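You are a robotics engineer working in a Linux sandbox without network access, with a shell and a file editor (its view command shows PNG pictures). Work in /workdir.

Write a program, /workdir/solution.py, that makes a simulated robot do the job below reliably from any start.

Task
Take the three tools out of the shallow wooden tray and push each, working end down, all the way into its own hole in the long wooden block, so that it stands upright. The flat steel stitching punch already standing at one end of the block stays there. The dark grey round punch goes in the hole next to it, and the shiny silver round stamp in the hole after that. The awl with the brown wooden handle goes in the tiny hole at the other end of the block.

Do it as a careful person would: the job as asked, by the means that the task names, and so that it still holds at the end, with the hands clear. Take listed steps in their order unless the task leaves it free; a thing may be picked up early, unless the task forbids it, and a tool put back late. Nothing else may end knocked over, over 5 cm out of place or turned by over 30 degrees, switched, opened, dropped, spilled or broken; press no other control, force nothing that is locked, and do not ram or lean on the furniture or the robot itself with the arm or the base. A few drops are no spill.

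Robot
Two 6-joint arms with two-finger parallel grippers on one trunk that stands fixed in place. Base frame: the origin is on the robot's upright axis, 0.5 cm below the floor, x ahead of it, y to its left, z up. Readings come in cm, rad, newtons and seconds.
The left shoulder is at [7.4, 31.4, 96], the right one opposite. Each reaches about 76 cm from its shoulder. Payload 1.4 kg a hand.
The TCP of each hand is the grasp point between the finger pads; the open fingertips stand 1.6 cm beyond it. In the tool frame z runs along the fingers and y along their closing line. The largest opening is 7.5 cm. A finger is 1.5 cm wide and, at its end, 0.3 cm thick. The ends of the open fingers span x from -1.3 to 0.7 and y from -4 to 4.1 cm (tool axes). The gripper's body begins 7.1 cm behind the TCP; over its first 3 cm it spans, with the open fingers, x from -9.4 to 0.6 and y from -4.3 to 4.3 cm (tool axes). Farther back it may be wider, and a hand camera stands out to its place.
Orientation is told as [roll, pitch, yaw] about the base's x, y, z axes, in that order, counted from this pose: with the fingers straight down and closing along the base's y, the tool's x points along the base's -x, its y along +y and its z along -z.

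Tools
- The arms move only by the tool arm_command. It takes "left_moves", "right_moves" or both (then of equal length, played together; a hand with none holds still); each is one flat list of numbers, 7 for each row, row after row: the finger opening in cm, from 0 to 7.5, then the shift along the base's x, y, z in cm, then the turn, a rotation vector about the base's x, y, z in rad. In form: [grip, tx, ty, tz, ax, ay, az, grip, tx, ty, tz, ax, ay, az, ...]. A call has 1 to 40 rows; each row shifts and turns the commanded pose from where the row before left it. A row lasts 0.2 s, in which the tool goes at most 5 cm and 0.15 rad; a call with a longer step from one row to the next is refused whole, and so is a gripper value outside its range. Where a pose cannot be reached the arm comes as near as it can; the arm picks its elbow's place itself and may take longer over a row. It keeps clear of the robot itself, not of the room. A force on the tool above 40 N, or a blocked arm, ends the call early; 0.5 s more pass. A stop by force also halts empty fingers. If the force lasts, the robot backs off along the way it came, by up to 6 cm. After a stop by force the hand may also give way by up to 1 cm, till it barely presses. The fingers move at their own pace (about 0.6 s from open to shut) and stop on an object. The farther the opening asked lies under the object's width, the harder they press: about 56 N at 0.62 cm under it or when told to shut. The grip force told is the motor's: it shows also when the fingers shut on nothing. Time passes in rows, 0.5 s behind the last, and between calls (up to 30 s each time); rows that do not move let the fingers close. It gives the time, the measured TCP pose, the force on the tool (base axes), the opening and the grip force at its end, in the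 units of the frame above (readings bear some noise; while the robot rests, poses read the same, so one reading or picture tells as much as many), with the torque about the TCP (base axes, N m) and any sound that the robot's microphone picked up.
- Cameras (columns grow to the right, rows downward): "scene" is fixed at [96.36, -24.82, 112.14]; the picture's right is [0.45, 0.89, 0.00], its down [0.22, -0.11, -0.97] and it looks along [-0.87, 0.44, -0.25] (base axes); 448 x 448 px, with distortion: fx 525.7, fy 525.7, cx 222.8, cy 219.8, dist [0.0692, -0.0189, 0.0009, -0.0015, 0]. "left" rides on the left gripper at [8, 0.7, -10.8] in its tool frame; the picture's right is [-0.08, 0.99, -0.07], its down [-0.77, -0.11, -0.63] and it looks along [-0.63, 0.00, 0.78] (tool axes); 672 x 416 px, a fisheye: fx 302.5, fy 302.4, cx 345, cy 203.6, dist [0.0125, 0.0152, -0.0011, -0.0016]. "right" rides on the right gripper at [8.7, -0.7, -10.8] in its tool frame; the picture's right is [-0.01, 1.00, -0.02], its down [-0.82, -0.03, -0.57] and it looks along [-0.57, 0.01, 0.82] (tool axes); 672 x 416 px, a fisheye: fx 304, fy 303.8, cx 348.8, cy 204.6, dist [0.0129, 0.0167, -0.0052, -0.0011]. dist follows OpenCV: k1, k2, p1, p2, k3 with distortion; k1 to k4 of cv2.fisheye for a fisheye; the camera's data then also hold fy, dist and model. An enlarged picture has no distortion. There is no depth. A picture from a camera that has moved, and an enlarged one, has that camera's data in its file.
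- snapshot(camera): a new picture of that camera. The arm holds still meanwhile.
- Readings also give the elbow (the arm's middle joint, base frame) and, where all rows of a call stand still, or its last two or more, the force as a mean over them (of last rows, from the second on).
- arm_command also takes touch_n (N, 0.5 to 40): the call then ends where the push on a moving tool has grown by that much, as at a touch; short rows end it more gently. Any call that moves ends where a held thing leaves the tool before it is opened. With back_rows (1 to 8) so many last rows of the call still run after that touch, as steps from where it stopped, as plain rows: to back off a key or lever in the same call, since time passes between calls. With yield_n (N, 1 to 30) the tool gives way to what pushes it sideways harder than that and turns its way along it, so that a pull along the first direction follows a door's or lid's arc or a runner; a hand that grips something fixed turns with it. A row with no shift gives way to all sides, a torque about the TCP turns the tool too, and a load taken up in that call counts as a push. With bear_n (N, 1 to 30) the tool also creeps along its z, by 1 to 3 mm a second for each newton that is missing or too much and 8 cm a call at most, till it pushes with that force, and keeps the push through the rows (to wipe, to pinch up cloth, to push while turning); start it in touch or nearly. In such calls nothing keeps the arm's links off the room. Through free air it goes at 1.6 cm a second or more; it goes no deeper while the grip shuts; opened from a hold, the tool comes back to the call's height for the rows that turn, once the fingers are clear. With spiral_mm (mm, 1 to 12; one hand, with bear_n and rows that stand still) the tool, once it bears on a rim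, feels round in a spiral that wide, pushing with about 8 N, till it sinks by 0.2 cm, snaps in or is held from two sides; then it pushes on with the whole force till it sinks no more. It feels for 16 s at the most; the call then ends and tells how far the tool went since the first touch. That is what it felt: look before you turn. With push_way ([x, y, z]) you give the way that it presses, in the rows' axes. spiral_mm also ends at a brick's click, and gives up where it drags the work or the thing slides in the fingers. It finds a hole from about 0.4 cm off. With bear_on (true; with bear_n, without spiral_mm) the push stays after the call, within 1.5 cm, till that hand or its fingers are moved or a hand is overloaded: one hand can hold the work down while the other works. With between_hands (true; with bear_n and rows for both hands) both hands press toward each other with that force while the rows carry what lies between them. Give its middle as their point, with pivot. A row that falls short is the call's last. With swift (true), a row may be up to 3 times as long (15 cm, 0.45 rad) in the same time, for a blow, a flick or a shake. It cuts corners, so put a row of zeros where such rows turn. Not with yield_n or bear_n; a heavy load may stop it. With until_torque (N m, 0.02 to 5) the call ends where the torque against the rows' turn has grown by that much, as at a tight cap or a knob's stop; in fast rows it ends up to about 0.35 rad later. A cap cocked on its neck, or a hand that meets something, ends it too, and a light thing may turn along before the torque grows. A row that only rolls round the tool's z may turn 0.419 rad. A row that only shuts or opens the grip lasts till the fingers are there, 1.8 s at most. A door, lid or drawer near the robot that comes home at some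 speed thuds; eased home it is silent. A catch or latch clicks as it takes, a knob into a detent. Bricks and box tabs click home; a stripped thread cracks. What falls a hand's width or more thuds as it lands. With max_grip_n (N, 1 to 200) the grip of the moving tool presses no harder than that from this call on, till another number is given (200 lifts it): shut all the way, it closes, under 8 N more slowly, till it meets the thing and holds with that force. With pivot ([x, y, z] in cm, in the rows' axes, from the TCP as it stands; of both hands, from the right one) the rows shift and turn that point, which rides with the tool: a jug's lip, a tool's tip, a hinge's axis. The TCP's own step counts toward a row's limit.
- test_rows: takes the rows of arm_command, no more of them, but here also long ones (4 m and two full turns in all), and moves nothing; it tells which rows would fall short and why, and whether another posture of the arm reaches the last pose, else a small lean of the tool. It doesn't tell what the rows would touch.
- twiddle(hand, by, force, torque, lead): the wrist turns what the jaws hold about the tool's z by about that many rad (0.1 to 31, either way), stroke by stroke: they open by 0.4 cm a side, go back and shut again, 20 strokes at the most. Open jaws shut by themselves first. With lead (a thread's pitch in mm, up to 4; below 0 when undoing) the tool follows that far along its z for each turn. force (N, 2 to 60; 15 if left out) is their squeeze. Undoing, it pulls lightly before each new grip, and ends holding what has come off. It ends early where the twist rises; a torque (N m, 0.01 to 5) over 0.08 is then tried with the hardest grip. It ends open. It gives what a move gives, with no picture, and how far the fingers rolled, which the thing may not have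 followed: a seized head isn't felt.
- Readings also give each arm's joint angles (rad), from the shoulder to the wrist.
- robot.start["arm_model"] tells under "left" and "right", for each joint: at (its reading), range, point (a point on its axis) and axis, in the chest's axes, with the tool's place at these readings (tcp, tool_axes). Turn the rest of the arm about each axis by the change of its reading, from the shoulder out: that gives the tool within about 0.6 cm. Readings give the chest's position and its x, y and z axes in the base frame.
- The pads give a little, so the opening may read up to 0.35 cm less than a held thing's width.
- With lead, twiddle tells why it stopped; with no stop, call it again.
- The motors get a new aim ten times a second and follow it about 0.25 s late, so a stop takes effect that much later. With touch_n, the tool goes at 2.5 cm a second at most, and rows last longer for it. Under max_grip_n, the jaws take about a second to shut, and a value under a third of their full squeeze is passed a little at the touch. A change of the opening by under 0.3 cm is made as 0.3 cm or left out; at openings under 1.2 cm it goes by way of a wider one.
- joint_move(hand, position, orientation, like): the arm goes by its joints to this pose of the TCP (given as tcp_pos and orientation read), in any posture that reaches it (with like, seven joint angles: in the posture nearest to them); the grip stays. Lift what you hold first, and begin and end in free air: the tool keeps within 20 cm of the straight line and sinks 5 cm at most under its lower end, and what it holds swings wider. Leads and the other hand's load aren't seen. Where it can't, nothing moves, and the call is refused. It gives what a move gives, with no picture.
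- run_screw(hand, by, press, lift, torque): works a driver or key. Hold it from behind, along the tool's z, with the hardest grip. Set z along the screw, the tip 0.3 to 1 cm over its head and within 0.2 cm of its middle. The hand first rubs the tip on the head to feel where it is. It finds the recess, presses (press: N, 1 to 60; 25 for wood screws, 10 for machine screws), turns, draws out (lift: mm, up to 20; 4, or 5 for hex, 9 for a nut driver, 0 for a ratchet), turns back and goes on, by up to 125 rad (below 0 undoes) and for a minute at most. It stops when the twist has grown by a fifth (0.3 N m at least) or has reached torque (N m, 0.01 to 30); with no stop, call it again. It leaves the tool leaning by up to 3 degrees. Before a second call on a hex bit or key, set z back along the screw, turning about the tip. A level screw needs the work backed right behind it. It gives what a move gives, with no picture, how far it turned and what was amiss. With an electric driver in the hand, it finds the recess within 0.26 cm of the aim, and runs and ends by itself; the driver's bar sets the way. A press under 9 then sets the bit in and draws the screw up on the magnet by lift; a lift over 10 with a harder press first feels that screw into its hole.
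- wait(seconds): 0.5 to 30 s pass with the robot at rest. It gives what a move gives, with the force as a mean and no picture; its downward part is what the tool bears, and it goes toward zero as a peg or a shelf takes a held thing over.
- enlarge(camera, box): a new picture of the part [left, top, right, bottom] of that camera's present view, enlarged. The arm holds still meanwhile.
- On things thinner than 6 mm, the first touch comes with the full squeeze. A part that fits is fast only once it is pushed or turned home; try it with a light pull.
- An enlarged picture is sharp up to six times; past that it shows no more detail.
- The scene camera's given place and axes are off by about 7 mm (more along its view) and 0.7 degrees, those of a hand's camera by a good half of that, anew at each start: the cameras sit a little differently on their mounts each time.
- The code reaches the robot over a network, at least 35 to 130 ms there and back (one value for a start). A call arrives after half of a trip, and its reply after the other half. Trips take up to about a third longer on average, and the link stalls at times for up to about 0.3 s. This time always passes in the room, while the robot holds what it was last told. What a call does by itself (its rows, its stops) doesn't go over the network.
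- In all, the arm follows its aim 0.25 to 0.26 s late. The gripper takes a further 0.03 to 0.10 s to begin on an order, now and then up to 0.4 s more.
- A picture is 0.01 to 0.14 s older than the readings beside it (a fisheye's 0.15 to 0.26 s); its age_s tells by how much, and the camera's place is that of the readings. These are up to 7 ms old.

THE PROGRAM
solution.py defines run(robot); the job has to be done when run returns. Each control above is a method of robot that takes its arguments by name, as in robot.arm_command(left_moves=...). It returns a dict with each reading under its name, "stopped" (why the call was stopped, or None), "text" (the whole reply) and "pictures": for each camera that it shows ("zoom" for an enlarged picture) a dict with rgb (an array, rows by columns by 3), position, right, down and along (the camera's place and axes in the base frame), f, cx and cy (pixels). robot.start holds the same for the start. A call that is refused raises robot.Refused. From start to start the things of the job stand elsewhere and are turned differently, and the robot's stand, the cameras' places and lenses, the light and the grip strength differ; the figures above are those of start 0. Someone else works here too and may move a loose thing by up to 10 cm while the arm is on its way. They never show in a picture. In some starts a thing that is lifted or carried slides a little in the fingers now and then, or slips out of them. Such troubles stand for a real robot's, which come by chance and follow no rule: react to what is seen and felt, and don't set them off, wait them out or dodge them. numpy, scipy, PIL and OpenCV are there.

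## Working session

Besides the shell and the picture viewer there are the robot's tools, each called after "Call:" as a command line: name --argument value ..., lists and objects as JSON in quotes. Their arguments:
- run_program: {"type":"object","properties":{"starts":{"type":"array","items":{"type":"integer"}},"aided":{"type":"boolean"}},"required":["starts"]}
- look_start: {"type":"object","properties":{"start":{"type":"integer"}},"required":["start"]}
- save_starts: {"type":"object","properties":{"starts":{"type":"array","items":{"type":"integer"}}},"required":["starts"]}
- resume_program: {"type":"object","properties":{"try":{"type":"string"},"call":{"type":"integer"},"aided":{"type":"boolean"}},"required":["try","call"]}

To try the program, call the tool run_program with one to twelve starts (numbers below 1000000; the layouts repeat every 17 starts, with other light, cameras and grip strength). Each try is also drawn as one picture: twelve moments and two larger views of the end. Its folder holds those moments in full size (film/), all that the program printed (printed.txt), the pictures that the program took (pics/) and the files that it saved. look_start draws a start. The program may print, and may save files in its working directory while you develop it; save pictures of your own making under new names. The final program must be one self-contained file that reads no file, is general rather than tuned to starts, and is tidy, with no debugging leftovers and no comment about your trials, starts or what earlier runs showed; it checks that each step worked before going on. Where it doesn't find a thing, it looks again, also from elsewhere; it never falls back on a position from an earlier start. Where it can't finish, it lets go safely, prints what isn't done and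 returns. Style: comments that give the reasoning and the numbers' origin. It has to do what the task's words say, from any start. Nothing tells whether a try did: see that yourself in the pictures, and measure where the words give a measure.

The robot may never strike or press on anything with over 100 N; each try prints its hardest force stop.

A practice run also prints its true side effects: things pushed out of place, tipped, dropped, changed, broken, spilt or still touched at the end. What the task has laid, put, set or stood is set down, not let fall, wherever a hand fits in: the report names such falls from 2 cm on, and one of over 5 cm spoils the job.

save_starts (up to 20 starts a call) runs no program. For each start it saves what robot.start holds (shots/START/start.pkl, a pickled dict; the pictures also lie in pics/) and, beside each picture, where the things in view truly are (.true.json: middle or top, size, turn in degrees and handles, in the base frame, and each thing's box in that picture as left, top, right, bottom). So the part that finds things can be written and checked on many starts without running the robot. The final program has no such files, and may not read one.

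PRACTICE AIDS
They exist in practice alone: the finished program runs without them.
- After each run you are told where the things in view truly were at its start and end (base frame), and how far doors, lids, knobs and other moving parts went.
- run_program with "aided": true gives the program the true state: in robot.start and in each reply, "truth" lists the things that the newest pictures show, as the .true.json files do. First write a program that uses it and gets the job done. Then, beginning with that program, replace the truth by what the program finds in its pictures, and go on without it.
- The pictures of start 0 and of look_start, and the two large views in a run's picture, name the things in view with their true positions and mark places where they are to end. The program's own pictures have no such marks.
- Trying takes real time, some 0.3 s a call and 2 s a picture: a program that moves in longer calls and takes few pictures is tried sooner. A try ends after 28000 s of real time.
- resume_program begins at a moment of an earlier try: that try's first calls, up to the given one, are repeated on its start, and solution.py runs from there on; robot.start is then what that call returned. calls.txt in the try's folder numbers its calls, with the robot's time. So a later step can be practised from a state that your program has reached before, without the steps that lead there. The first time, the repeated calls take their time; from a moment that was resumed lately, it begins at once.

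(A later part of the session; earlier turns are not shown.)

```bash
cd /workdir && cat src/d_arm.py dev/rec.py
```

```text
# ---------------------------------------------------------------------- arms

class Trouble(Exception):
    """A step has not worked; the text tells what was seen or felt."""


class Hopeless(Trouble):
    """Trying again would not help."""


class Slipped(Trouble):
    def __init__(self, tool, place):
        super().__init__(f"the {tool.name} has slipped out of the fingers")
        self.place = place


PAD = np.array([-0.25, 0, 0.2])         # the middle of the pads, in the tool frame
STAND_OFF = np.array([2.5, 0, -5.0])    # from where a hand comes to take a tool over


def in_hand(station, slant):
    """A tool's pose in a hand that holds it at this station. The working end points
    to the camera's side at a slant of 0, and along the fingers at a right angle."""
    way = np.array([np.cos(slant), 0, np.sin(slant)])
    return PAD + station * way, frame(-way, np.array([0.0, 1, 0]))


def centred(held):
    """A pose in the hand once the pads have closed on it."""
    return held[0] * [1, 0, 1], frame(held[1][:, 0] * [1, 0, 1], np.array([0.0, 1, 0]))


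def eased(rows):
    """Shares of a way that would take so many rows at full pace, with a soft start
    and stop: after a sudden stop the joints come to rest less surely."""
    t = np.linspace(0, 1, int(1.5 * rows) + 4)[1:, None]
    return t * t * (3 - 2 * t)


class Arm:
    """One arm with its gripper and its camera.

    The link lengths and joint ranges are those of robot.start["arm_model"]. The
    joints: a swivel, three hinges in one upright plane, a sideways swing, a roll."""

    UPPER, FORE, BEND, WRIST = 26.4, 25.225, 0.2403, 7.4
    LOW = np.array([-2.0, -1.536, 0.40, -1.536, -1.536, -2.059])
    HIGH = np.array([2.0, 2.059, 3.054, 1.536, 1.536, 2.059])
    # How far friction keeps each joint behind its command. These are the lower ends
    # of what the readings show, so that making up for them never overshoots.
    LAG = np.array([3.0, 10.0, 6.0, 3.0, 3.5, 3.0]) / 1000

    def __init__(self, robot, name):
        self.robot, self.name = robot, name
        self.base = np.array([6.0, 30.0 if name == "left" else -30.0, 96.0])
        self.opening = 7.5
        self.lag = np.zeros(6)
        self.other = None
        self.tool = self.held = None        # what it holds, and that thing's pose in the hand
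        self.exit = None                    # the pose that leads straight out of a tight place
        self.read(robot.start)
        self.lens = robot.start["pictures"][name]
        axes = frame(self.lens["right"], np.asarray(self.lens["along"], float))
        self.mount = compose(inverse(self.pose), (np.asarray(self.lens["position"], float), axes))
        self.mount_error = np.zeros(3)

    def read(self, reply):
        turn = Rotation.from_euler("xyz", reply[self.name + "_orientation"]).as_matrix()
        self.pose = np.array(reply[self.name + "_tcp_pos"], float), turn @ np.diag([-1.0, 1, -1])
        self.gap = reply[self.name + "_finger_gap"]

    def chain(self, q):
        """The elbow's place, the wrist hinge's, the swing motor's, and the tool's pose."""
        out = heading(q[0])
        upper, fore, last, ahead = (np.sin(a) * out + np.cos(a) * UP for a in (
            q[1], q[1] + q[2] - self.BEND, q[1:4].sum(), q[1:4].sum() + np.pi / 2))
        z = np.cos(q[4]) * last + np.sin(q[4]) * heading(q[0] + np.pi / 2)
        x = np.cos(q[5]) * ahead + np.sin(q[5]) * np.cross(z, ahead)
        elbow = self.base + 2 * out + self.UPPER * upper
        hinge = elbow + self.FORE * fore
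        wrist = hinge + self.WRIST * last
        return elbow, hinge, wrist - 6.5 * ahead, (wrist + 4.4 * x + 16.63 * z, frame(x, z))

    def pose_at(self, q):
        return self.chain(q)[-1]

    def joints(self, pose):
        """The joint angles for a pose, or for a stack of poses."""
        x, y, z = np.moveaxis(pose[1], -1, 0)
        wrist = pose[0] - 4.4 * x - 16.63 * z - self.base
        out = unit(wrist * [1, 1, 0])
        pitch = np.arctan2((z * out).sum(-1), z[..., 2]) % (2 * np.pi)
        swing = np.arcsin(np.clip((z * np.cross(UP, out)).sum(-1), -1, 1))
        ahead = np.cos(pitch)[..., None] * out - np.sin(pitch)[..., None] * UP
        roll = np.arctan2(-(ahead * y).sum(-1), (ahead * x).sum(-1))
        far = (wrist * out).sum(-1) - 2 - self.WRIST * np.sin(pitch)
        high = wrist[..., 2] - self.WRIST * np.cos(pitch)
        cos = (far ** 2 + high ** 2 - self.UPPER ** 2 - self.FORE ** 2) / (2 * self.UPPER * self.FORE)
        elbow = np.arccos(np.clip(cos, -1, 1))      # too far gives a straight arm: out of range
        lift = np.arctan2(far, high) - np.arctan2(self.FORE * np.sin(elbow),
                                                  self.UPPER + self.FORE * np.cos(elbow))
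        elbow = elbow + self.BEND
        return np.stack([azimuth(out), lift, elbow, pitch - lift - elbow, swing, roll], -1)

    def room(self, pose):
        """How far the tightest joint is from the end of its range."""
        q = self.joints(pose)
        return np.minimum(q - self.LOW, self.HIGH - q).min(-1)

    def hand_balls(self, opening):
        """Balls (x, y, z, radius) that cover the hand, in the tool frame; fingers first."""
        edge = np.array([(.55, 2, -4.9), (.55, .6, -.9), (.4, .1, 1.4), (-.4, .1, 1.4), (-3.6, .6, -1.3),
                         (-9.4, 2, -4.8)]) + [0, opening / 2, 0]
        plate = np.array([(-.7, 3, -6.7), (-8.1, 3, -6.7), (-8.1, -3, -6.7), (-.7, -3, -6.7), (-.7, 3, -6.7)])
        return np.vstack([balls(traced([edge, edge * [1, -1, 1]], 1.0)[0], 0.3), balls(traced([plate], 1.8)[0], 1.6),
                          (-4.4, 0, -10, 3.3), (-4.4, 0, -13.5, 3.4), (-4.4, 0, -17, 3.8),     # motors
                          (1.5, 0, -11.7, 1.3), (5, 0, -11.7, 1.3), (8.9, 0, -11.7, 2.2)])     # camera

    def balls(self, pose=None, opening=None):
        """Balls that cover the forearm, the hand and what it holds, in the base frame."""
        pose = pose or self.pose
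        hand = self.hand_balls(opening or self.opening or self.gap)
        if self.tool:
            hand = np.vstack([hand, self.tool.balls(self.held)])
        elbow, hinge, motor, _ = self.chain(self.joints(pose))
        return np.vstack([balls(placed(pose, hand[:, :3]), hand[:, 3]),
                          balls(np.vstack([np.linspace(elbow, hinge, 6), motor]), 4.3)])

    def send(self, rows):
        try:
            reply = self.robot.arm_command(**{self.name + "_moves": np.ravel(rows).tolist()})
        except self.robot.Refused as refusal:
            raise Trouble(f"a move was refused: {refusal}")
        self.read(reply)
        self.other.read(reply)
        return reply["stopped"]

    def check_hold(self):
        """Empty fingers read 0, the thinnest shaft over 0.5."""
        if self.tool and self.gap < 0.3:
            tool, self.tool = self.tool, None
            raise Slipped(tool, tool.middle(compose(self.pose, self.held)))

    def follow(self, path, pressing=False):
        """Go through these joint angles, one to a row. Each joint's command runs ahead
        by its lag, else a joint that turns back would stand still for up to a
        centimetre of the tool's way."""
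        for first in range(0, len(path), 40):
            part = np.asarray(path[first:first + 40])
            now = self.joints(self.pose)
            ways = np.diff(part, axis=0, prepend=now[None]) * len(part)
            aims = np.vstack([now + self.lag, part + self.LAG * np.clip(ways / 0.002, -1, 1)])
            poses = [self.pose_at(q) for q in aims]
            stopped = self.send([[self.opening, *(b[0] - a[0]), *rotvec(b[1] @ a[1].T)]
                                 for a, b in zip(poses, poses[1:])])
            self.lag = aims[-1] - self.joints(self.pose)
            if stopped or not pressing:     # in free air, any more than that is sag
                self.lag = np.clip(self.lag, -self.LAG, self.LAG)
            self.check_hold()
            self.other.check_hold()
            if not pressing and (stopped or np.linalg.norm(self.pose_at(part[-1])[0] - self.pose[0]) > 3):
                raise Trouble(f"the {self.name} arm was stopped on its way")

    def straight(self, pose, step=2.0, pressing=False):
        """Move in a straight line, by so many cm a row. The joints are so soft that a
        goal 1 cm inside something presses on it with about 8 N."""
        place, axes = self.pose
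        shift, turn = pose[0] - place, rotvec(pose[1] @ axes.T)
        shares = eased(max(np.linalg.norm(shift) / step, np.linalg.norm(turn) / 0.1))
        self.follow(self.joints((place + shares * shift, rot(shares * turn) @ axes)), pressing)

    def leave(self):
        if self.exit:
            way_out, self.exit = self.exit, None
            self.straight(way_out, 1.2)

    def arc(self, start, goal):
        """Joint angles for a smooth swing. A straight line between far poses could
        leave the joints' ranges; this way cannot."""
        first, last = self.joints(start), self.joints(goal)
        poses = [self.pose_at(q) for q in np.linspace(first, last, 9)]
        # Rows of 3.5 cm and 0.11 rad at most leave room for the lag within a row's limits.
        pace = max(max(np.linalg.norm(b[0] - a[0]) / 3.5, np.linalg.norm(rotvec(b[1] @ a[1].T)) / 0.11)
                   for a, b in zip(poses, poses[1:]))
        return first + (last - first) * eased(8 * pace)

    def grip(self, opening):
        self.opening = float(opening)
        self.send([self.opening] + [0.0] * 6)

    def take(self, tool, pose, station):
        """Shut the fingers on a tool in this pose; their gap tells whether they have it."""
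        opening = self.opening
        self.grip(0)
        widths = 2 * tool.radius(station + np.linspace(-1, 2, 9))
        log('  take', self.name, self.gap, self.robot.last['left_wrist_force'], self.robot.last['right_wrist_force'])
        if not max(widths.min() - 0.35, 0.3) < self.gap < widths.max() + 0.15:      # the pads give
            gap = self.gap
            self.grip(opening)
            raise Trouble(f"the {self.name} hand missed the {tool.name}: it shut to {gap} cm")
        self.tool, self.held = tool, centred(compose(inverse(self.pose), pose))

    def release(self):
        self.tool = None
        self.grip(self.gap + 1.8)

    def station(self):
        """How far from its working end the tool is held."""
        return placed(inverse(self.held), PAD)[0]

    def look(self, points, margin):
        """An enlarged picture of these points, with a margin in cm around them."""
        local = placed(inverse(compose(self.pose, self.mount)), np.atleast_2d(points))
        angles = np.arctan2(np.hypot(local[:, :1], local[:, 1:2]), local[:, 2:])
        pixels = [self.lens["cx"], self.lens["cy"]] + self.lens["f"] * angles * unit(local[:, :2])
        pad = self.lens["f"] * margin / np.linalg.norm(local, axis=1, keepdims=True)
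        size = np.array(self.lens["rgb"].shape[1::-1])
        low, high = np.clip([(pixels - pad).min(0), (pixels + pad).max(0)], 0, size)
        side = int(np.clip((high - low).max(), size[0] / 6, size[1]))     # sharp up to six times
        left, top = (int(a) for a in np.clip((low + high - side) / 2, 0, size - side))
        reply = self.robot.enlarge(camera=self.name, box=[left, top, left + side, top + side])
        return View(reply["pictures"]["zoom"], self.pose[1] @ self.mount_error)

    def viewpoint(self, target, bearing, dip, distance):
        """The hand's pose that shows the target in the half of the picture that the
        fingers leave free: 19 degrees off the camera's axis."""
        sight = np.cos(dip) * heading(bearing) - np.sin(dip) * UP
        camera = frame(np.cross(UP, sight), sight) @ rot([-19 * DEG, 0, 0])
        return compose((target - distance * sight, camera), inverse(self.mount))



# ---- development harness (not part of the final program)
import json as _json, builtins as _b, time as _time
np.set_printoptions(suppress=True,precision=2,linewidth=200)
def log(*a):
    with open('log.txt','a') as f: _b.print(*[round(x,2) if isinstance(x,(float,np.floating)) else x for x in a],file=f)
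class Rec:
    def __init__(s,robot):
        s.r=robot; s.start=robot.start; s.Refused=robot.Refused; s.n=0; s.last=robot.start; s.truth={t['name']:t for t in robot.start.get('truth',[])}
    def __getattr__(s,name):
        def call(**kw):
            r=getattr(s.r,name)(**kw); s.n+=1
            if 'left_tcp_pos' in r: s.last=r
            if name=='enlarge': _looks[0]+=1; s.truth.update({t['name']:t for t in r.get('truth',[])})
            d={k:v for k,v in s.last.items() if k.startswith(('left_','right_','time'))}
            d.update(n=s.n,call=name,kw=kw,stopped=r.get('stopped'))
            if name in('enlarge','snapshot'): d['truth']=r.get('truth')
            else:
                extra=[l for l in r['text'].split('\n') if not l.startswith(('left_','right_','chest','time_s','truth')) and 'joints allow' not in l]
                if r['stopped'] or extra: log('   !!',s.n,r['stopped'],extra)
            with open('rec.txt','a') as f: f.write(_json.dumps(d,default=lambda o:np.asarray(o).tolist())+'\n')
            return r
        return call
_TN={'awl':'scratch awl','round stamp':'star stamp','round punch':'round hole punch'}
_HN={'awl':'awl hole','round stamp':'star stamp hole','round punch':'round hole punch hole'}
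def truly(robot,tool):
    t,h=robot.truth.get(_TN[tool.name]),robot.truth.get(_HN[tool.name])
    if not t or not h: return ''
    return f"TRUE c-h {np.array(t['centre'])-h['top']-[0,0,3.2+tool.length/2]} tilt {t['tilt']}"
_shown=[0]
def show(view,*items):
    im=np.ascontiguousarray(view.rgb.astype(np.uint8))
    for sh,pose,part in items:
        px,n=view.drawn(pose,*view.outline(sh,pose,0.12,part)); b=view.pull(px,n,1.2,sh.signed)[1]
        for p,bb in zip(px,b): cv2.circle(im,tuple(np.clip(p*8,-1e5,1e5).round().astype(int).tolist()),9,(0,255,0) if bb>0.4 else (255,0,255),-1,cv2.LINE_AA,3)
    _shown[0]+=1; cv2.imwrite(f'ov{_shown[0]:03d}.jpg',im[::-1,::-1,::-1])
    with open('fits.txt','a') as f: f.write(_json.dumps(dict(ov=_shown[0],look=_looks[0],eye=view.eye.tolist(),items=[(getattr(sh,'name','block'),pose[0].tolist(),pose[1].tolist(),part and [float(x) for x in part]) for sh,pose,part in items]))+'\n')
    log(f'      [ov{_shown[0]:03d}]')
_looks=[0]
```

```bash
cd /workdir && sed -n 1,300p src/e_job.py
```

```text
# ----------------------------------------------------------------------- job

def stacked(poses):
    return tuple(np.array(part) for part in zip(*poses))


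def ranked(room, cost):
    """Candidates in order of merit, without those that the arm cannot well reach.
    Room beyond 0.3 rad is of no use; under 0.06 the corrections would not fit in."""
    order = np.argsort(cost - np.minimum(room, 0.3))
    return order[room[order] > 0.06]


SPINS = rot(np.arange(24)[:, None] * [15 * DEG, 0, 0])      # about a tool's own axis
TRAY_FLOOR, TRAY_RIM = 0.6, 3.0                             # over the bench
HOVER = 9.5                                                 # over the block: clears all that stands in it


class Job:
    def __init__(self, robot):
        self.robot = robot  # DEV
        self.arms = self.left, self.right = Arm(robot, "left"), Arm(robot, "right")
        self.left.other, self.right.other = self.right, self.left
        self.bench = 80.0           # a workbench's height, till the block has been seen
        self.block = None
        self.links = {}             # the block's pose as each arm last saw it
        self.standing = set()
        self.hint = None            # where to begin looking for a tool
        self.tray = None            # where the first tool lay
        self.taken_from = None
        self.setbacks = 0

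    def varied(self, costs):
        """Costs that differ after each setback, so that a step is not tried twice in
        just the same way, against the same background."""
        noise = np.random.default_rng(self.setbacks).random(np.shape(costs))
        return costs + 0.03 * min(self.setbacks, 4) * noise

    # ---------------------------------------------------------- getting about

    def gap_to_block(self, some):
        """The distance of some balls from the block and what stands in it."""
        if self.block is None:
            return np.inf
        local = placed(inverse(self.block), some[:, :3])
        boxes = [(-UP * Block.SIZE / 2, Block.SIZE / 2), (Block.PLACES[3] + 4 * UP, np.array([1.2, 1, 4]))]
        boxes += [(Block.PLACES[tool.hole] + 4 * UP, np.array([.5, .5, 3]) + tool.radii.max())
                  for tool in self.standing]
        return min((np.linalg.norm(np.maximum(np.abs(local - middle) - half, 0), axis=1) - some[:, 3]).min()
                   for middle, half in boxes)

    def gap_to_things(self, some):
        """As above, and from the height of the tray's rim, wherever the tray is."""
        return min(self.gap_to_block(some), (some[:, 2] - some[:, 3]).min() - self.bench - TRAY_RIM)

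    def travel(self, arm, goal):
        """Swing to a pose, if need be by a detour that keeps clear of everything."""
        if gap_between(arm.balls(goal), arm.other.balls()) < 4 and not arm.other.tool and not arm.tool:
            self.rest(arm.other)
        fixed = arm.other.balls()

        def clearance(pose):
            own = arm.balls(pose)
            return min(self.gap_to_things(own), gap_between(own, fixed))

        def spare(pose):
            """Near either end it may be as tight as it is there; else 3 cm are wanted."""
            near = [gap - 0.3 + 0.2 * np.linalg.norm(pose[0] - place) for gap, place in ends]
            return clearance(pose) - min(3.0, *near)

        ends = [(clearance(pose), pose[0]) for pose in (arm.pose, goal)]
        side = np.sign(arm.base[1])
        detours = [None, (0, 0, 7), (0, 10 * side, 2), (-8, 0, 4), (0, 10 * side, 9), (0, 0, 13), (-8, 10 * side, 4)]
        best = (-np.inf, None)
        for out, back in sorted(itertools.product(range(len(detours)), repeat=2), key=sum):
            vias = [shifted(pose, detours[i]) for pose, i in ((arm.pose, out), (goal, back)) if i]
            if all(arm.room(via) > 0.03 for via in vias):
                stops = [arm.pose, *vias, goal]
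                path = np.vstack([arm.arc(a, b) for a, b in zip(stops, stops[1:])])
                best = max(best, (min(spare(arm.pose_at(q)) for q in path), path), key=lambda b: b[0])
                if best[0] >= 0:
                    break
        log('  travel', arm.name, out, back, ends[0][0], ends[1][0], best[0], len(best[1]))
        if best[0] < -1:
            raise Trouble(f"the {arm.name} arm has no clear way")
        arm.follow(best[1])

    def rest(self, arm):
        """Out of the other arm's way, high over the bench on its own side."""
        self.travel(arm, arm.viewpoint(np.array([45, 1.2 * arm.base[1], self.bench]), 0, 52 * DEG, 39))

    # -------------------------------------------------------------- searching

    def calibrate(self, arm):
        """The camera sits some mm off its given place; the fingertips show by how much."""
        self.rest(arm)
        for _ in range(3):
            view = arm.look(placed(arm.pose, [[0, -4.5, 0], [0, 4.5, 0]]), 1.3)
            fingers = Fingers(arm.gap)
            seen = seek(view, fingers, arm.pose, None, 1.3, 0, 1.3)
            seen = fit(fingers, seen, [(view, SAME, None)], tilt=1e-4)
            log('calibrate', view.support(fingers, seen), -placed(inverse(arm.pose), seen[0]))
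            if view.support(fingers, seen) > 0.45:
                arm.mount_error = -placed(inverse(arm.pose), seen[0])
                return
            arm.straight(shifted(arm.pose, [0, -arm.base[1] / 5, 0]))      # to another background

    def views_around(self, hint):
        """Views of the bench within the arms' reach, those near the hint first. Steep
        ones follow flat ones, to see behind the tray's wall and the block."""
        hint = np.clip(hint[:2], (40, -45), (58, 45))
        steps = sorted(itertools.product((0, -9, 9), 13 * np.arange(-7, 8), (52, 72)),
                       key=lambda step: 2.5 * abs(step[0]) + abs(step[1] - 1) + step[2] / 2)
        for *step, dip in steps:
            spot = np.r_[hint + step, self.bench]
            if not (38 < spot[0] < 60 and abs(spot[1]) < 50):
                continue
            arm = self.left if spot[1] > -8 else self.right
            arm = arm.other if arm.tool else arm
            poses = [arm.viewpoint(spot, bearing * DEG, (dip - less) * DEG, 39)
                     for bearing in (0, -20, 20, -40, 40, -60, 60) for less in (0, 6, 12)]
            poses = [pose for pose in poses if arm.room(pose) > 0.08 and self.gap_to_things(arm.balls(pose)) > 3]
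            if poses:
                arm.opening = 7.5
                self.travel(arm, poses[0])
                yield arm, arm.look(spot, 17), spot

    def note_block(self, arm, seen):
        """The block's top is level. If it seems not to be, the hand is turned against
        its reading by as much, and that is taken out."""
        self.block = turned_about(seen, arm.pose[0], turn_between(seen[1][:, 2], UP))
        self.bench = self.block[0][2] - Block.SIZE[2]

    def sees_block(self, arm, view, near):
        support, seen = find_block(view, near, np.array([16, 13]), np.arange(0, 360, 2.5) * DEG)
        log('block?', near, support, seen[0], seen[1][:, 2])
        if support > 0.6:
            self.note_block(arm, seen)
        return support > 0.6

    def search_block(self):
        ahead = np.array([48, -13])     # the middle of the right arm's field of work
        for arm, view, spot in self.views_around(self.block[0] if self.block else ahead):
            if self.sees_block(arm, view, spot + Block.SIZE * UP):
                return
        raise Hopeless("the block is nowhere to be seen")

    def search_tool(self, tool):
        ahead = np.array([48, 13])
        for arm, view, spot in self.views_around(ahead if self.hint is None else self.hint):
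            pose = find_lying(view, tool, spot + (TRAY_FLOOR + tool.radii.max()) * UP, np.array([15, 14]), 0.11)
            if pose:
                return pose
        raise Hopeless(f"the {tool.name} is nowhere to be seen")

    def measure(self, arm, tool, pose, post, reach, either_way=False):
        """Locate a tool from two views 7 cm apart, on either side of `post` if there is
        room. The hand does not turn between them, and comes to both from the same
        side, for the joints have half a centimetre of play."""
        fixed = arm.other.balls()

        def ease(pose):
            own = arm.balls(pose)
            return min(2.5, 25 * arm.room(pose), self.gap_to_things(own), gap_between(own, fixed) - 1)

        rows = [[backed(post, [0, side * (middle + y), 0]) for y in (4.7, 3.5, -3.5)]
                for middle in (0, 1, 2, 3.5, 5) for side in (-1, 1)]
        run_up, *places = max(rows, key=lambda row: min(map(ease, row)))
        log('  posts', [placed(inverse(post), p[0])[1].round(1) for p in places], [round(ease(p), 1) for p in places])
        self.travel(arm, run_up)
        sights = []
        for place in places:
            arm.straight(place)
            sights.append((arm.look(tool.ends(pose), reach + 1), SAME, None))
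        guess = pose  # DEV
        pose = locate(tool, pose, sights, reach, reach)
        ways = [sized(tool, way, sights) for way in ([pose, tool.reversed(pose)] if either_way else [pose])]
        merit, pose = max(ways, key=lambda way: way[0])
        log('measure', [round(w[0], 2) for w in ways], tool.at(pose, 5), (tool.at(pose, 5) - tool.at(guess, 5)) @ arm.pose[1], pose[1][:, 0], turn_between(guess[1][:, 0], pose[1][:, 0]) @ arm.pose[1] / DEG)
        for v, _, _ in sights: show(v, (tool, pose, None))  # DEV
        if merit < 0.38:
            raise Trouble(f"the {tool.name} is not where it was expected")
        return pose

    def glance(self, arm, tool, pose):
        """Follow a measured tool with one more view, as the hand comes nearer."""
        sights = [(arm.look(tool.ends(pose), 2), SAME, None)]
        guess = pose  # DEV
        pose = locate(tool, pose, sights, 0.9, 0.8)
        log('glance', backing(tool, pose, sights), (tool.at(pose, 5) - tool.at(guess, 5)) @ arm.pose[1], turn_between(guess[1][:, 0], pose[1][:, 0]) @ arm.pose[1] / DEG)
        show(sights[0][0], (tool, pose, None))
        if backing(tool, pose, sights) < 0.3:
            raise Trouble(f"the {tool.name} is no longer where it was seen")
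        return pose

    # ---------------------------------------------------------------- picking

    def plan_grasp(self, tool, pose, routes):
        """The first of these (arm, station) pairs that can take a lying tool, with the
        hand's pose. The fingertips aim a little below what the tool lies on."""
        below = min(tool.radii.max() + 0.2, 1.0)
        # The hand leans to the nearer end, to leave the other to the other hand: more so
        # with the camera on that side (sign 1), since its body is then over the far end.
        leans = [(-1, lean, abs(lean - 5)) for lean in range(-25, 21, 5)]
        leans += [(1, lean, abs(lean - 25) + 10) for lean in range(5, 36, 5)]
        for arm, station in routes:
            way = heading(azimuth(pose[1][:, 0] * (station - tool.length / 2)))
            poses, costs = [], []
            for (sign, lean, cost), roll in itertools.product(leans, range(-15, 16, 5)):
                axes = rot(roll * DEG * way) @ rot(lean * DEG * np.cross(UP, way)) @ frame(sign * way, -UP)
                corners = np.array([(.55, 0, 1.6), (-.55, 0, 1.6)]) @ axes.T
                depth = (corners[:, 2].min() + below) / axes[2, 2]
                poses.append((tool.at(pose, station) - depth * axes[:, 2], axes))
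                costs.append(0.004 * (cost + 3 * abs(roll)) + 0.01 * np.linalg.norm(axes - arm.pose[1]))
            stack = stacked(poses)
            for i in ranked(np.minimum(arm.room(stack), arm.room(backed(stack, [0, 0, -7]))), np.array(costs)):
                own = arm.balls(poses[i], 2 * tool.radius(station) + 1.5)
                if self.gap_to_things(own[own[:, 3] > 1]) > 0.5 and self.gap_to_block(own) > 0.3:
                    log('  grasp', arm.name, station, leans[i // 7][:2], 5 * (i % 7) - 15, arm.room(poses[i]))
                    return arm, station, poses[i]
        raise Trouble(f"the {tool.name} lies where no hand can take it")

    def pick(self, tool):
        """Lift a tool so that it gets to a hand that reaches its hole: by one hand-over
        if it can be, else by two."""
        placers = [arm for arm in (self.right, self.left) if self.best_slant(arm, tool)]
        if not placers:
            raise Hopeless(f"the hole for the {tool.name} is out of reach")
        routes = [(arm.other, tool.front_grip) for arm in placers] + [(arm, tool.rear_grip) for arm in placers]
        pose = self.search_tool(tool)
        self.hint = tool.middle(pose)
        arm, station, grasp = self.plan_grasp(tool, pose, routes)
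        arm.opening = 7.5
        self.travel(arm, backed(grasp, [0, 0, -8]))
        pose = find_lying(arm.look(self.hint, 10), tool, self.hint, 6, 0.08)
        if not pose:
            raise Trouble(f"the {tool.name} is no longer where it was seen")
        arm, station, grasp = self.plan_grasp(tool, pose, routes)
        for _ in range(3):      # again, if the closer look calls for quite another grasp
            seer, arm.opening = arm, 7.5
            pose = self.measure(arm, tool, pose, backed(grasp, [0, 0, -6]), 1.5, either_way=True)
            arm, station, grasp = self.plan_grasp(tool, pose, routes)
            if arm is seer and np.linalg.norm(rotvec(grasp[1] @ arm.pose[1].T)) < 20 * DEG:
                break
        else:
            raise Trouble(f"the views of the {tool.name} disagree")
        if abs(pose[1][2, 0]) > 0.6:
            raise Trouble(f"what looked like the {tool.name} is not lying down")
        self.hint, self.taken_from = tool.middle(pose), pose
        self.tray = self.hint if self.tray is None else self.tray

        arm.opening, arm.exit = 2 * tool.radius(station + 0.7) + 1.4, backed(grasp, [0, 0, -7])
        arm.straight(backed(grasp, [0, 0, -3]))
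        seen = self.glance(arm, tool, pose)
        grasp = compose(seen, compose(inverse(pose), grasp))
        arm.straight(grasp, 0.8, pressing=True)
        log('down', (arm.pose[0] - grasp[0]) @ grasp[1], self.robot.last[arm.name + '_wrist_force'])
        if arm.pose[0][2] - grasp[0][2] > 1.2:
            raise Trouble(f"the fingers met something above the {tool.name}")
        arm.take(tool, seen, station)
        arm.leave()

    def lay_down(self, arm):
        """Put the held tool back where it lay, or else in front of the block: working
        end first, and as near to level as the hand allows."""
        tool, along = arm.tool, self.block[1][:, 0]
        front = self.block[0] - 6.5 * heading(self.facing()) + (tool.radii.max() - Block.SIZE[2]) * UP
        beds = [self.taken_from, (front - along * tool.length / 2, frame(along, UP))]
        for dip, bed in itertools.product((0, 8, 16, 24, 32), beds + [tool.reversed(bed) for bed in beds]):
            tip, axes = turned_about(bed, bed[0], dip * DEG * np.cross(bed[1][:, 0], UP))
            poses = [compose((tip, axes @ spin), inverse(arm.held)) for spin in SPINS]
            for i in ranked(arm.room(stacked(poses)), np.array([5 * pose[1][2, 2] for pose in poses]))[:1]:
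                own = arm.balls(poses[i])
                if self.gap_to_things(own[own[:, 3] > 1.5]) > -1 and self.gap_to_block(own) > 0.5:
                    log('  lay down', dip, bed[0])
                    self.travel(arm, shifted(poses[i], 6 * UP))
                    arm.exit = arm.pose
                    arm.straight(shifted(poses[i], -0.5 * UP), 0.8, pressing=True)
                    arm.release()
                    return arm.leave()
        raise Hopeless(f"there is no place to lay the {tool.name} down")

    # ----------------------------------------------------------- handing over

    def plan_handover(self, giver, taken, opening):
        """Poses of both hands in which the taker gets the tool in the pose `taken`."""
        taker, tool = giver.other, giver.tool
        # How far apart round the tool the hands have to be depends on their shapes alone.
        own, hand = giver.hand_balls(giver.gap + 2), taker.hand_balls(opening)
        own = balls(placed(inverse(giver.held), own[:, :3]), own[:, 3] + 0.6 * (own[:, 3] > 1))
        radii = hand[:, 3] + 0.6 * (hand[:, 3] > 1)
        near, far = (placed(inverse(taken), hand[:, :3] + back) for back in (0, STAND_OFF))
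        gaps = np.array([min(gap_between(own, balls(near @ spin.T, radii)),
                             gap_between(own, balls(far @ spin.T, radii)) - 1) for spin in SPINS])
        apart = gaps[np.arange(24) - np.arange(24)[:, None]]
        # They meet over the strip of the bench that holds the tray: tall things stand behind it.
        spot = np.array([self.tray[0], np.clip(giver.pose[0][1], -5, 12), self.bench])
        poses, costs = [], []
        for *offset, bearing, dip in itertools.product(
                (0, -4), (0, -6, 6), (15, 18, 22), range(0, 360, 15), (-15, 0, 15, 30)):
```

```bash
cd /workdir && sed -n 300,600p src/e_job.py
```

```text
                (0, -4), (0, -6, 6), (15, 18, 22), range(0, 360, 15), (-15, 0, 15, 30)):
            way = np.cos(dip * DEG) * heading(bearing * DEG) - np.sin(dip * DEG) * UP
            poses.append((spot + offset + way * tool.length / 2, frame(-way, UP)))
            costs.append(0.005 * np.abs(offset) @ [1, 0.5, 1])
        tips, axes = stacked(poses)
        stack = np.repeat(tips[:, None], len(SPINS), 1), axes[:, None] @ SPINS
        gives, takes = compose(stack, inverse(giver.held)), compose(stack, inverse(taken))
        rooms = [np.minimum(arm.room(hands), arm.room(backed(hands, back)))
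                 for arm, hands, back in ((giver, gives, [0, 0, -5]), (taker, takes, STAND_OFF))]
        ways = [0.02 * np.abs(arm.joints(hands) - arm.joints(arm.pose)).sum(-1)
                for arm, hands in ((giver, gives), (taker, takes))]
        room = np.where(apart > 0.4, np.minimum(rooms[0][:, :, None], rooms[1][:, None]), 0)
        cost = (self.varied(costs)[:, None, None] + ways[0][:, :, None] + ways[1][:, None]
                - 0.15 * np.minimum(apart, 1.8))
        for i, g, t in zip(*np.unravel_index(ranked(room.ravel(), cost.ravel())[:3000], room.shape)):
            give, take = (gives[0][i, g], gives[1][i, g]), (takes[0][i, t], takes[1][i, t])
            one = giver.balls(give)
            two = np.vstack([taker.balls(pose, opening) for pose in (take, backed(take, STAND_OFF))])
            forearm, bulky = one[one[:, 3] > 4], two[two[:, 3] > 3]
            if self.gap_to_things(np.vstack([one, two])) > 3.5 and gap_between(forearm, bulky) > 3:
                log('  handover', tips[i], axes[i][:, 0], room[i, g, t], apart[g, t], (t - g) % 24, giver.joints(give), taker.joints(take))
                return give, take
        return None

    def hand_over(self, giver):
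        """Pass a tool that is held at the front into the grip for its hole; pass any
        other into a grip at the front, from which it can come back."""
        taker, tool = giver.other, giver.tool
        station, slant = tool.front_grip, 220 * DEG
        if giver.station() < (tool.front_grip + tool.rear_grip) / 2:
            station, slant = tool.rear_grip, self.best_slant(taker, tool)
        opening = 2 * tool.radius(station) + 2.6
        plan = slant and self.plan_handover(giver, in_hand(station, slant), opening)
        if not plan:
            self.lay_down(giver)
            raise Trouble(f"the hands cannot pass the {tool.name} as it was held")
        give, take = plan
        if gap_between(giver.balls(give), taker.balls()) < 6:
            self.rest(taker)
        self.travel(giver, give)
        taker.opening = 7.5
        pose = self.measure(taker, tool, compose(giver.pose, giver.held), backed(take, 1.2 * STAND_OFF), 3.5)
        taker.opening = opening
        for share in (0.5, 0.0):
            axes = rot(turn_between(compose(take, in_hand(station, slant))[1][:, 0], pose[1][:, 0])) @ take[1]
            take = tool.at(pose, station) - axes @ PAD, axes
            taker.exit = backed(take, STAND_OFF)
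            taker.straight(backed(take, share * STAND_OFF), 1.2)
            if share:
                pose = self.glance(taker, tool, pose)
        taker.take(tool, pose, station)
        taker.exit, giver.exit = None, backed(giver.pose, [0, 0, -5])
        giver.release()
        giver.leave()

    # -------------------------------------------------------------- inserting

    def upright(self, tool, height, bearing):
        """The tool's pose with its working end so high over its hole."""
        return placed(self.block, Block.PLACES[tool.hole]) + height * UP, frame(UP, heading(bearing + np.pi / 2))

    def facing(self):
        """The bearing in which the robot looks across the block."""
        side = self.block[1][:, 1]
        return azimuth(side if side[0] > 0 else -side)

    def plan_insertion(self, arm, tool, held):
        """The merit and the bearing of the best way to put in a tool held so, if any.
        The hand comes across the block, so that its body stays off the other tools."""
        turns = np.arange(-60, 61, 5) * DEG
        low, high = ([compose(self.upright(tool, height, self.facing() + turn), inverse(centred(held)))
                      for turn in turns] for height in (-Block.DEPTH - 0.5, HOVER))
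        room, cost = np.minimum(arm.room(stacked(low)), arm.room(stacked(high))), 0.12 * np.abs(turns)
        body = arm.hand_balls(2 * tool.radius(tool.rear_grip))
        for i in ranked(room, cost):
            if self.gap_to_things(balls(placed(low[i], body[:, :3]), body[:, 3])) > 0.2:
                return min(room[i], 0.3) - cost[i], self.facing() + turns[i]
        return None

    def best_slant(self, arm, tool):
        """The slant in which this arm should hold a tool to put it in, if it can. At 55
        degrees its camera sees the tool from the side, and the holes below it."""
        plans = [(self.plan_insertion(arm, tool, in_hand(tool.rear_grip, slant)), slant)
                 for slant in np.arange(35, 61, 5) * DEG]
        return max([(plan[0] - 0.25 * abs(slant - 55 * DEG), slant) for plan, slant in plans if plan],
                   default=(0, None))[1]

    def post_observer(self, arm, target, bearing):
        """Bring the free hand's camera to look at the target from some 50 degrees
        beside the other's: far enough off for that hand to move."""
        side = -np.sign(arm.base[1])
        options = list(itertools.product(range(30, 91, 5), range(20, 46, 5), range(24, 53, 4)))
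        poses = [arm.viewpoint(target, bearing + side * turn * DEG, dip * DEG, far) for turn, dip, far in options]
        costs = [0.012 * (abs(turn - 50) + abs(dip - 30) + far) for turn, dip, far in options]
        fixed = arm.other.balls()
        for i in ranked(arm.room(stacked(poses)), self.varied(costs)):
            own = arm.balls(poses[i], 7.5)
            if self.gap_to_things(own) > 3 and gap_between(own, fixed) > 8:
                log('  observer', options[i])
                arm.opening = 7.5
                return self.travel(arm, poses[i])
        raise Trouble("the free hand finds no place to watch from")

    def sight(self, placer, tool, reach):
        """A tool's pose over or in its hole, in the block's frame, from both hands'
        cameras. Each picture shows the holes too, so the arms' errors drop out."""
        hole, views = Block.PLACES[tool.hole], {}
        for arm in (placer, placer.other):
            around, spread = (self.links[arm], 2) if arm in self.links else (self.block, 5)
            views[arm] = arm.look(placed(around, [*Block.PLACES[:3], hole + 10 * UP]), spread)
            angles = azimuth(around[1][:, 0]) + np.arange(-12, 13, 2) * DEG
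            support, self.links[arm] = find_block(views[arm], around[0], spread, angles)
            log('    block', arm.name, support)
            if support < 0.55:
                show(views[arm], (BLOCK, self.links[arm], Block.EXACT))
                raise Trouble("the block is no longer where it was seen")
            self.note_block(placer, self.links[placer])
        pose = hole - Block.DEPTH * UP, frame(UP, heading(0))
        if placer.tool:
            pose = compose(inverse(self.links[placer]), compose(placer.pose, placer.held))
        sunk = pose[0][2] < -0.5
        # The block hides the sunk part; a finger hides the rear from the other hand.
        sights = [(view, self.links[arm], (0.3 - pose[0][2] if sunk else 0.0,
                                           placer.station() - 1.5 if arm.other.tool else tool.length))
                  for arm, view in views.items()]
        guess = pose  # DEV
        pose = locate(tool, pose, sights, reach, 0.0 if sunk and placer.tool else reach)
        pose = fit(tool, pose, sights, 0.05, 0.01, (1.5, 1, 1))
        log('sight', pose[0] - hole, pose[1][:, 0], [round(v.support(tool, compose(l, pose), p), 2) for v, l, p in sights], 'moved', pose[0] - guess[0], truly(self.robot, tool))
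        for v, l, p in sights: show(v, (tool, compose(l, pose), p), (BLOCK, l, Block.EXACT))  # DEV
        if backing(tool, pose, sights) < 0.42:
            raise Trouble(f"the {tool.name} is not to be seen at its hole")
        if placer.tool:
            placer.held = compose(inverse(placer.pose), compose(self.links[placer], pose))
        return pose

    def steer(self, arm, pose, height):
        """Bring the tool from this pose in the block's frame upright over or into its
        hole. A lean of a degree stays: each joint that turns back adds to the scatter."""
        hand = compose(inverse(self.links[arm]), arm.pose)
        lean = turn_between(pose[1][:, 0], UP)
        goal = turned_about(hand, pose[0], lean * (np.linalg.norm(lean) > 1.5 * DEG))
        shift = goal[0] - hand[0] + Block.PLACES[arm.tool.hole] + height * UP - pose[0]
        goal = arm.pose[0] + self.block[1] @ shift, self.links[arm][1] @ goal[1]
        arm.exit = shifted(goal, (4 - height) * UP)
        arm.straight(goal, 0.5, pressing=height < 0)
        log('  steer', height, shift, 'err', (arm.pose[0] - goal[0]) @ self.block[1], self.robot.last[arm.name + '_wrist_force'])

    def hover(self, arm, bearing):
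        """Carry the tool to 3.5 cm over its hole, with a look from higher up at whether
        the block is still in its place."""
        def over(height):
            return compose(self.upright(arm.tool, height, bearing), inverse(centred(arm.held)))

        self.rest(arm.other)
        self.travel(arm, over(HOVER))
        before = self.block
        if not self.sees_block(arm, arm.look(before[0], 17), before[0]):
            self.rest(arm)
            self.search_block()
        if np.abs(placed(before, Block.PLACES) - placed(self.block, Block.PLACES)).max() > 3:
            raise Trouble("the block has been moved")
        self.travel(arm, over(3.5))

    def push_home(self, arm):
        tool = arm.tool
        pose = self.sight(arm, tool, 2.2)
        for tries in range(16):
            *aside, height = pose[0] - Block.PLACES[tool.hole]
            if height < -0.5:
                break
            if np.abs(aside).max() > 3.5:
                raise Trouble(f"the {tool.name} is far from its hole")
            # The stamp has 0.13 cm of play. If it lands on the rim, it is lifted again.
            aligned = 0.15 < height < 1.6 and np.abs(aside).max() < 0.12 + 0.01 * tries
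            self.steer(arm, pose, -1.2 if aligned else 0.8)
            pose = self.sight(arm, tool, 1.2)
        else:
            raise Trouble(f"the {tool.name} does not go into its hole")
        for beyond in (0.8, 1.6, 2.6):
            self.steer(arm, pose, -Block.DEPTH - beyond)
            pose = self.sight(arm, tool, 1.2)
            if is_home(tool, pose):
                return arm.straight(arm.pose)       # ease off, or the hand springs as it opens
        raise Trouble(f"the {tool.name} does not go all the way in")

    def insert(self, arm, bearing):
        tool = arm.tool
        self.hover(arm, bearing)
        self.post_observer(arm.other, self.upright(tool, 3, 0)[0], bearing)
        self.links = {}
        try:
            self.push_home(arm)
        except Slipped as slip:     # it may well have slipped into the hole
            print(slip)
            arm.exit = shifted(arm.pose, 3 * UP)
        else:
            arm.exit = shifted(backed(arm.pose, [0, 0, -3]), 3 * UP)
            arm.release()
        arm.leave()
        hint, self.hint = self.hint, self.block[0]
        if not is_home(tool, self.sight(arm, tool, 1.5)):
            raise Trouble(f"the {tool.name} does not stand in its hole")
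        self.hint = hint
        self.standing.add(tool)

    # ------------------------------------------------------------- all of it

    def step(self, tool):
        """The next step for a tool, by where it is now."""
        for arm in sorted(self.arms, key=lambda arm: bool(arm.tool)):
            arm.leave()
        holder = next((arm for arm in self.arms if arm.tool), None)
        if not self.block:
            self.search_block()
        elif not holder:
            self.pick(tool)
        else:
            plan = holder.station() > tool.rear_grip - 2 and self.plan_insertion(holder, tool, holder.held)
            if plan:
                log('  insertion', holder.name, plan[0], (plan[1] - self.facing()) / DEG, holder.station())
                self.insert(holder, plan[1])
            else:
                self.hand_over(holder)

    def stand(self, tool):
        """Bring one tool into its hole, going on from wherever a step went wrong."""
        self.setbacks, self.hint = 0, self.tray
        while tool not in self.standing and self.setbacks < 10:
            try:
                self.step(tool)
            except Trouble as trouble:
                print(trouble)
                log('TROUBLE', self.robot.n, self.robot.last['time_s'], trouble)
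                self.setbacks += 1
                if isinstance(trouble, Slipped):
                    self.hint = trouble.place
                if isinstance(trouble, Hopeless):
                    break
        for arm in self.arms:
            arm.leave()
        for arm in self.arms:
            if arm.tool:
                self.rest(arm.other)
                self.lay_down(arm)

    def do(self):
        for arm in self.arms:
            self.calibrate(arm)
        for tool in TOOLS:      # the awl first, as its blade may lie across the others
            log('=====', tool.name, self.robot.last['time_s'])
            self.stand(tool)
        for arm in self.arms:
            self.rest(arm)


def is_home(tool, pose):
    """Whether a tool in this pose in the block's frame stands on the bottom of its hole."""
    *aside, height = pose[0] - Block.PLACES[tool.hole]
    return np.abs(aside).max() < 0.8 and height < 0.3 - Block.DEPTH and pose[1][2, 0] > np.cos(12 * DEG)


def run(robot):
    robot = Rec(robot)  # DEV
    job = Job(robot)
    try:
        job.do()
    except Trouble as trouble:
        print(trouble)
    for tool in TOOLS:
        if tool not in job.standing:
            print(f"Not done: the {tool.name} is not in its hole.")
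    log('END', robot.last['time_s'], [t.name for t in job.standing])
```

```bash
cd /workdir && cat dev/lib.py dev/st.py dev/lg.py dev/mont.py; ls runs | tail -20; ls runs/013_start107
```

```text
import json,glob,sys,time,pickle,os
from PIL import Image
exec(''.join(open(f).read() for f in sorted(glob.glob('/workdir/src/[a-y]_*.py'))))
def log(*a): pass
def pic(f):
    d=json.load(open(f.replace('.png','.json'))); d['rgb']=np.array(Image.open(f).convert('RGB')); return d
def truth(s):
    th={}
    for c in ['scene','left','right']:
        for t in json.load(open(f'/workdir/shots/{s%17}/pics/000_{c}.true.json'))['things']: th.setdefault(t['name'],t)
    return th
TN={'awl':'scratch awl','round stamp':'star stamp','round punch':'round hole punch'}
def overlay(view,items,crop=True,size=400,edges=False):
    D=[view.drawn(pose,*view.outline(sh,pose,0.12,part))+(sh,) for sh,pose,part in items]
    if crop:
        P=np.vstack([d[0] for d in D]); c=(P.min(0)+P.max(0))/2; w=min((P.max(0)-P.min(0)).max()/2+15,400)
    else: c=view.size/2; w=336
    k=size/(2*w); M=np.array([[k,0,size/2-k*c[0]],[0,k,size/2-k*c[1]]])
    im=cv2.warpAffine(view.rgb.astype(np.uint8),M,(size,size),flags=cv2.INTER_CUBIC)
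    if edges:
        for p,wt in zip(view.edges*k+M[:,2],view.weights):
            if 0<=p[0]<size-1 and 0<=p[1]<size-1: im[int(p[1]+.5),int(p[0]+.5)]=(0,255*wt,255)
    for px,n,sh in D:
        b=view.pull(px,n,1.2,sh.signed)[1]
        for p,bb in zip(px*k+M[:,2],b): cv2.circle(im,tuple(np.clip(p*8,-1e5,1e5).round().astype(int)),6,(0,255,0) if bb>0.4 else (255,0,255),-1,cv2.LINE_AA,3)
    return im
def label(im,t): cv2.putText(im,t,(3,13),0,0.42,(0,255,255),1,cv2.LINE_AA); return im
def sheet(ims,cols,out='/workdir/dev/m.png'):
    ims=list(ims)
    while len(ims)%cols: ims.append(ims[0]*0)
    Image.fromarray(np.vstack([np.hstack(ims[i:i+cols]) for i in range(0,len(ims),cols)])).save(out)
np.set_printoptions(suppress=True,precision=2,linewidth=200)
def hand(d,h): return np.array(d[h+'_tcp_pos'],float),Rotation.from_euler('xyz',d[h+'_orientation']).as_matrix()@np.diag([-1.,1,-1])
def looks(run):
    recs=[json.loads(l) for l in open(run+'/rec.txt')]
    recs=[r for r in recs if r['call']=='enlarge']
    fs=sorted(glob.glob(run+'/pics/*zoom.png'),key=lambda f:int(os.path.basename(f).split('_')[0]))
    for r,f in zip(recs,fs): r['file']=f; r['cam']=r['kw']['camera']; r['T']={t['name']:t for t in r.get('truth') or []}
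    return recs
def rectify(v,plane,xr,yr,k):
    X,Y=np.meshgrid(np.arange(xr[0],xr[1],1/k),np.arange(yr[0],yr[1],1/k))
    px=v.pixels(placed(plane,np.stack([X,Y,0*X],-1))).astype(np.float32)
    im=cv2.remap(v.rgb,px[...,0],px[...,1],cv2.INTER_CUBIC)
    return np.clip(im,0,255)
def grid(im,xr,yr,k,st=1):
    im=np.ascontiguousarray(im.astype(np.uint8)); o=im.copy()
    for x in np.arange(np.ceil(xr[0]/st)*st,xr[1],st):
        cv2.line(o,(int((x-xr[0])*k),0),(int((x-xr[0])*k),9999),(0,255,255),1); cv2.putText(im,f'{x:g}',(int((x-xr[0])*k)+2,10),0,.35,(255,255,0))
    for y in np.arange(np.ceil(yr[0]/st)*st,yr[1],st):
        cv2.line(o,(0,int((y-yr[0])*k)),(9999,int((y-yr[0])*k)),(0,255,255),1); cv2.putText(im,f'{y:g}',(0,int((y-yr[0])*k)-2),0,.35,(255,255,0))
    return cv2.addWeighted(im,.8,o,.2,0)
# compact per-run statistics
import sys,glob,re
import numpy as np
for d in sorted(sum([glob.glob(f'/workdir/runs/{r}_start*') for r in sys.argv[1:]],[]),key=lambda d:(d.split('_')[0],int(d.split('start')[1]))):
    try: t=open(d+'/log.txt').read().replace('np.float64','')
    except Exception: continue
    print(d.split('/')[-1],'cal',re.findall(r'calibrate (\S+)',t),re.findall(r'END.*',t))
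    for part in t.split('=====')[1:]:
        o=[part.split('\n')[0].split()[-2][:5].ljust(5)]; S=[]
        for l in part.split('\n'):
            n=[float(x) for x in re.findall(r'-?\d+\.?\d*',l)]; l=l.strip()
            if l.startswith('measure'): o.append('M'+'/'.join(re.findall(r'0(\.\d+)',l.split(']')[0])))
            elif l.startswith('glance'): o.append(f'G{n[0]:.2f}'.replace('0.','.'))
            elif l.startswith('down'): o.append(f'd{n[2]:.1f}')
            elif l.startswith('take'): o.append(f'{l[5].upper()}{n[0]:.2f}')
            elif l.startswith('steer'): o.append('h' if n[0]>0 else 'i' if n[0]>-2 else 'P')
            elif l.startswith('sight'): S.append(n)
            elif l.startswith('lay'): o.append('LAY')
            elif l.startswith('TROUBLE'): o.append('\n        <<'+l[8:]+'>>')
            elif l.startswith('!!'): o.append('{'+l[3:120]+'}')
        B=[float(x) for x in re.findall(r'  block \w+ (\S+)',part)]
        if S: S0=np.array([s[:8] for s in S]); o.append(f'| S{S0[:,6:8].mean(1).min():.2f} B{min(B):.2f} z{S0[-1,2]:.1f} lean{np.degrees(np.hypot(*S0[-1,3:5])):.0f}')
        print('   ',re.sub(r'(?<=[hiP]) (?=[hiP]\b)','',' '.join(o)))
import sys,re
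t=open(sys.argv[1]+'/log.txt').read()
t=re.sub(r'\n\s+\[ov(\d+)\]',r' #\1',t); t=re.sub(r'\[ +','[',t); t=re.sub(r'(?<=\S)  +',' ',t); t=t.replace('np.float64','')
print('\n'.join(l for l in t.split('\n') if len(sys.argv)<3 or not re.search(sys.argv[2],l)))
import sys,json,glob,os
from PIL import Image, ImageDraw
# usage: mont.py cols width items... ; item = file | run:start:oNN (overlay) | run:start:cNN (picture of call NN or the last before)
out='/workdir/dev/m.png'; cols,w=int(sys.argv[1]),int(sys.argv[2]); fs=sys.argv[3:]
if os.path.exists(out): os.remove(out)
def load(f):
    if ':' not in f: return Image.open(f).convert('RGB')
    r,s,k=f.split(':'); d=f'/workdir/runs/{int(r):03d}_start{s}'
    if k[0]=='o': return Image.open(f'{d}/ov{int(k[1:]):03d}.jpg')
    ns=[x['n'] for x in map(json.loads,open(d+'/rec.txt')) if x['call']=='enlarge']
    ps=sorted(glob.glob(d+'/pics/*zoom.png'),key=lambda f:int(os.path.basename(f).split('_')[0]))
    return Image.open([p for n,p in zip(ns,ps) if n<=int(k[1:])][-1]).convert('RGB').rotate(180)
ims=[load(f) for f in fs]
ims=[im.resize((w,int(im.height*w/im.width)),Image.LANCZOS) if im.width!=w else im for im in ims]
rows=[ims[i:i+cols] for i in range(0,len(ims),cols)]
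H=sum(max(i.height for i in r) for r in rows)
M=Image.new('RGB',(w*min(cols,len(ims)),H)); y=0;k=0
for r in rows:
    for j,im in enumerate(r):
        M.paste(im,(j*w,y)); ImageDraw.Draw(M).text((j*w+2,y+2),fs[k].replace('runs/','').replace('pics/','').replace('.png','')[-34:],fill=(0,255,255)); k+=1
    y+=max(i.height for i in r)
M.save(out)
007_start8
008_start0
008_start2
008_start4
009_start0
009_start1
010_start0
010_start2
010_start4
011_start2
011_start4
012_start0
012_start2
012_start4
013_start101
013_start103
013_start105
013_start107
013_start108
013_start2
calls.txt
film
film.png
fits.txt
log.txt
ov001.jpg
ov002.jpg
ov003.jpg
ov004.jpg
ov005.jpg
ov006.jpg
ov007.jpg
ov008.jpg
ov009.jpg
ov010.jpg
ov011.jpg
ov012.jpg
ov013.jpg
ov014.jpg
ov015.jpg
ov016.jpg
ov017.jpg
ov018.jpg
ov019.jpg
ov020.jpg
ov021.jpg
ov022.jpg
ov023.jpg
ov024.jpg
ov025.jpg
ov026.jpg
ov027.jpg
ov028.jpg
ov029.jpg
ov030.jpg
ov031.jpg
ov032.jpg
ov033.jpg
ov034.jpg
ov035.jpg
ov036.jpg
ov037.jpg
ov038.jpg
ov039.jpg
ov040.jpg
ov041.jpg
ov042.jpg
ov043.jpg
ov044.jpg
ov045.jpg
ov046.jpg
ov047.jpg
ov048.jpg
ov049.jpg
ov050.jpg
ov051.jpg
ov052.jpg
ov053.jpg
ov054.jpg
ov055.jpg
ov056.jpg
ov057.jpg
ov058.jpg
ov059.jpg
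ov060.jpg
ov061.jpg
ov062.jpg
ov063.jpg
ov064.jpg
ov065.jpg
ov066.jpg
ov067.jpg
ov068.jpg
ov069.jpg
ov070.jpg
ov071.jpg
ov072.jpg
ov073.jpg
ov074.jpg
ov075.jpg
ov076.jpg
ov077.jpg
ov078.jpg
ov079.jpg
ov080.jpg
ov081.jpg
ov082.jpg
ov083.jpg
ov084.jpg
ov085.jpg
ov086.jpg
ov087.jpg
ov088.jpg
ov089.jpg
ov090.jpg
ov091.jpg
ov092.jpg
ov093.jpg
ov094.jpg
ov095.jpg
ov096.jpg
ov097.jpg
ov098.jpg
ov099.jpg
ov100.jpg
ov101.jpg
ov102.jpg
pics
printed.txt
rec.txt
solution.py
```

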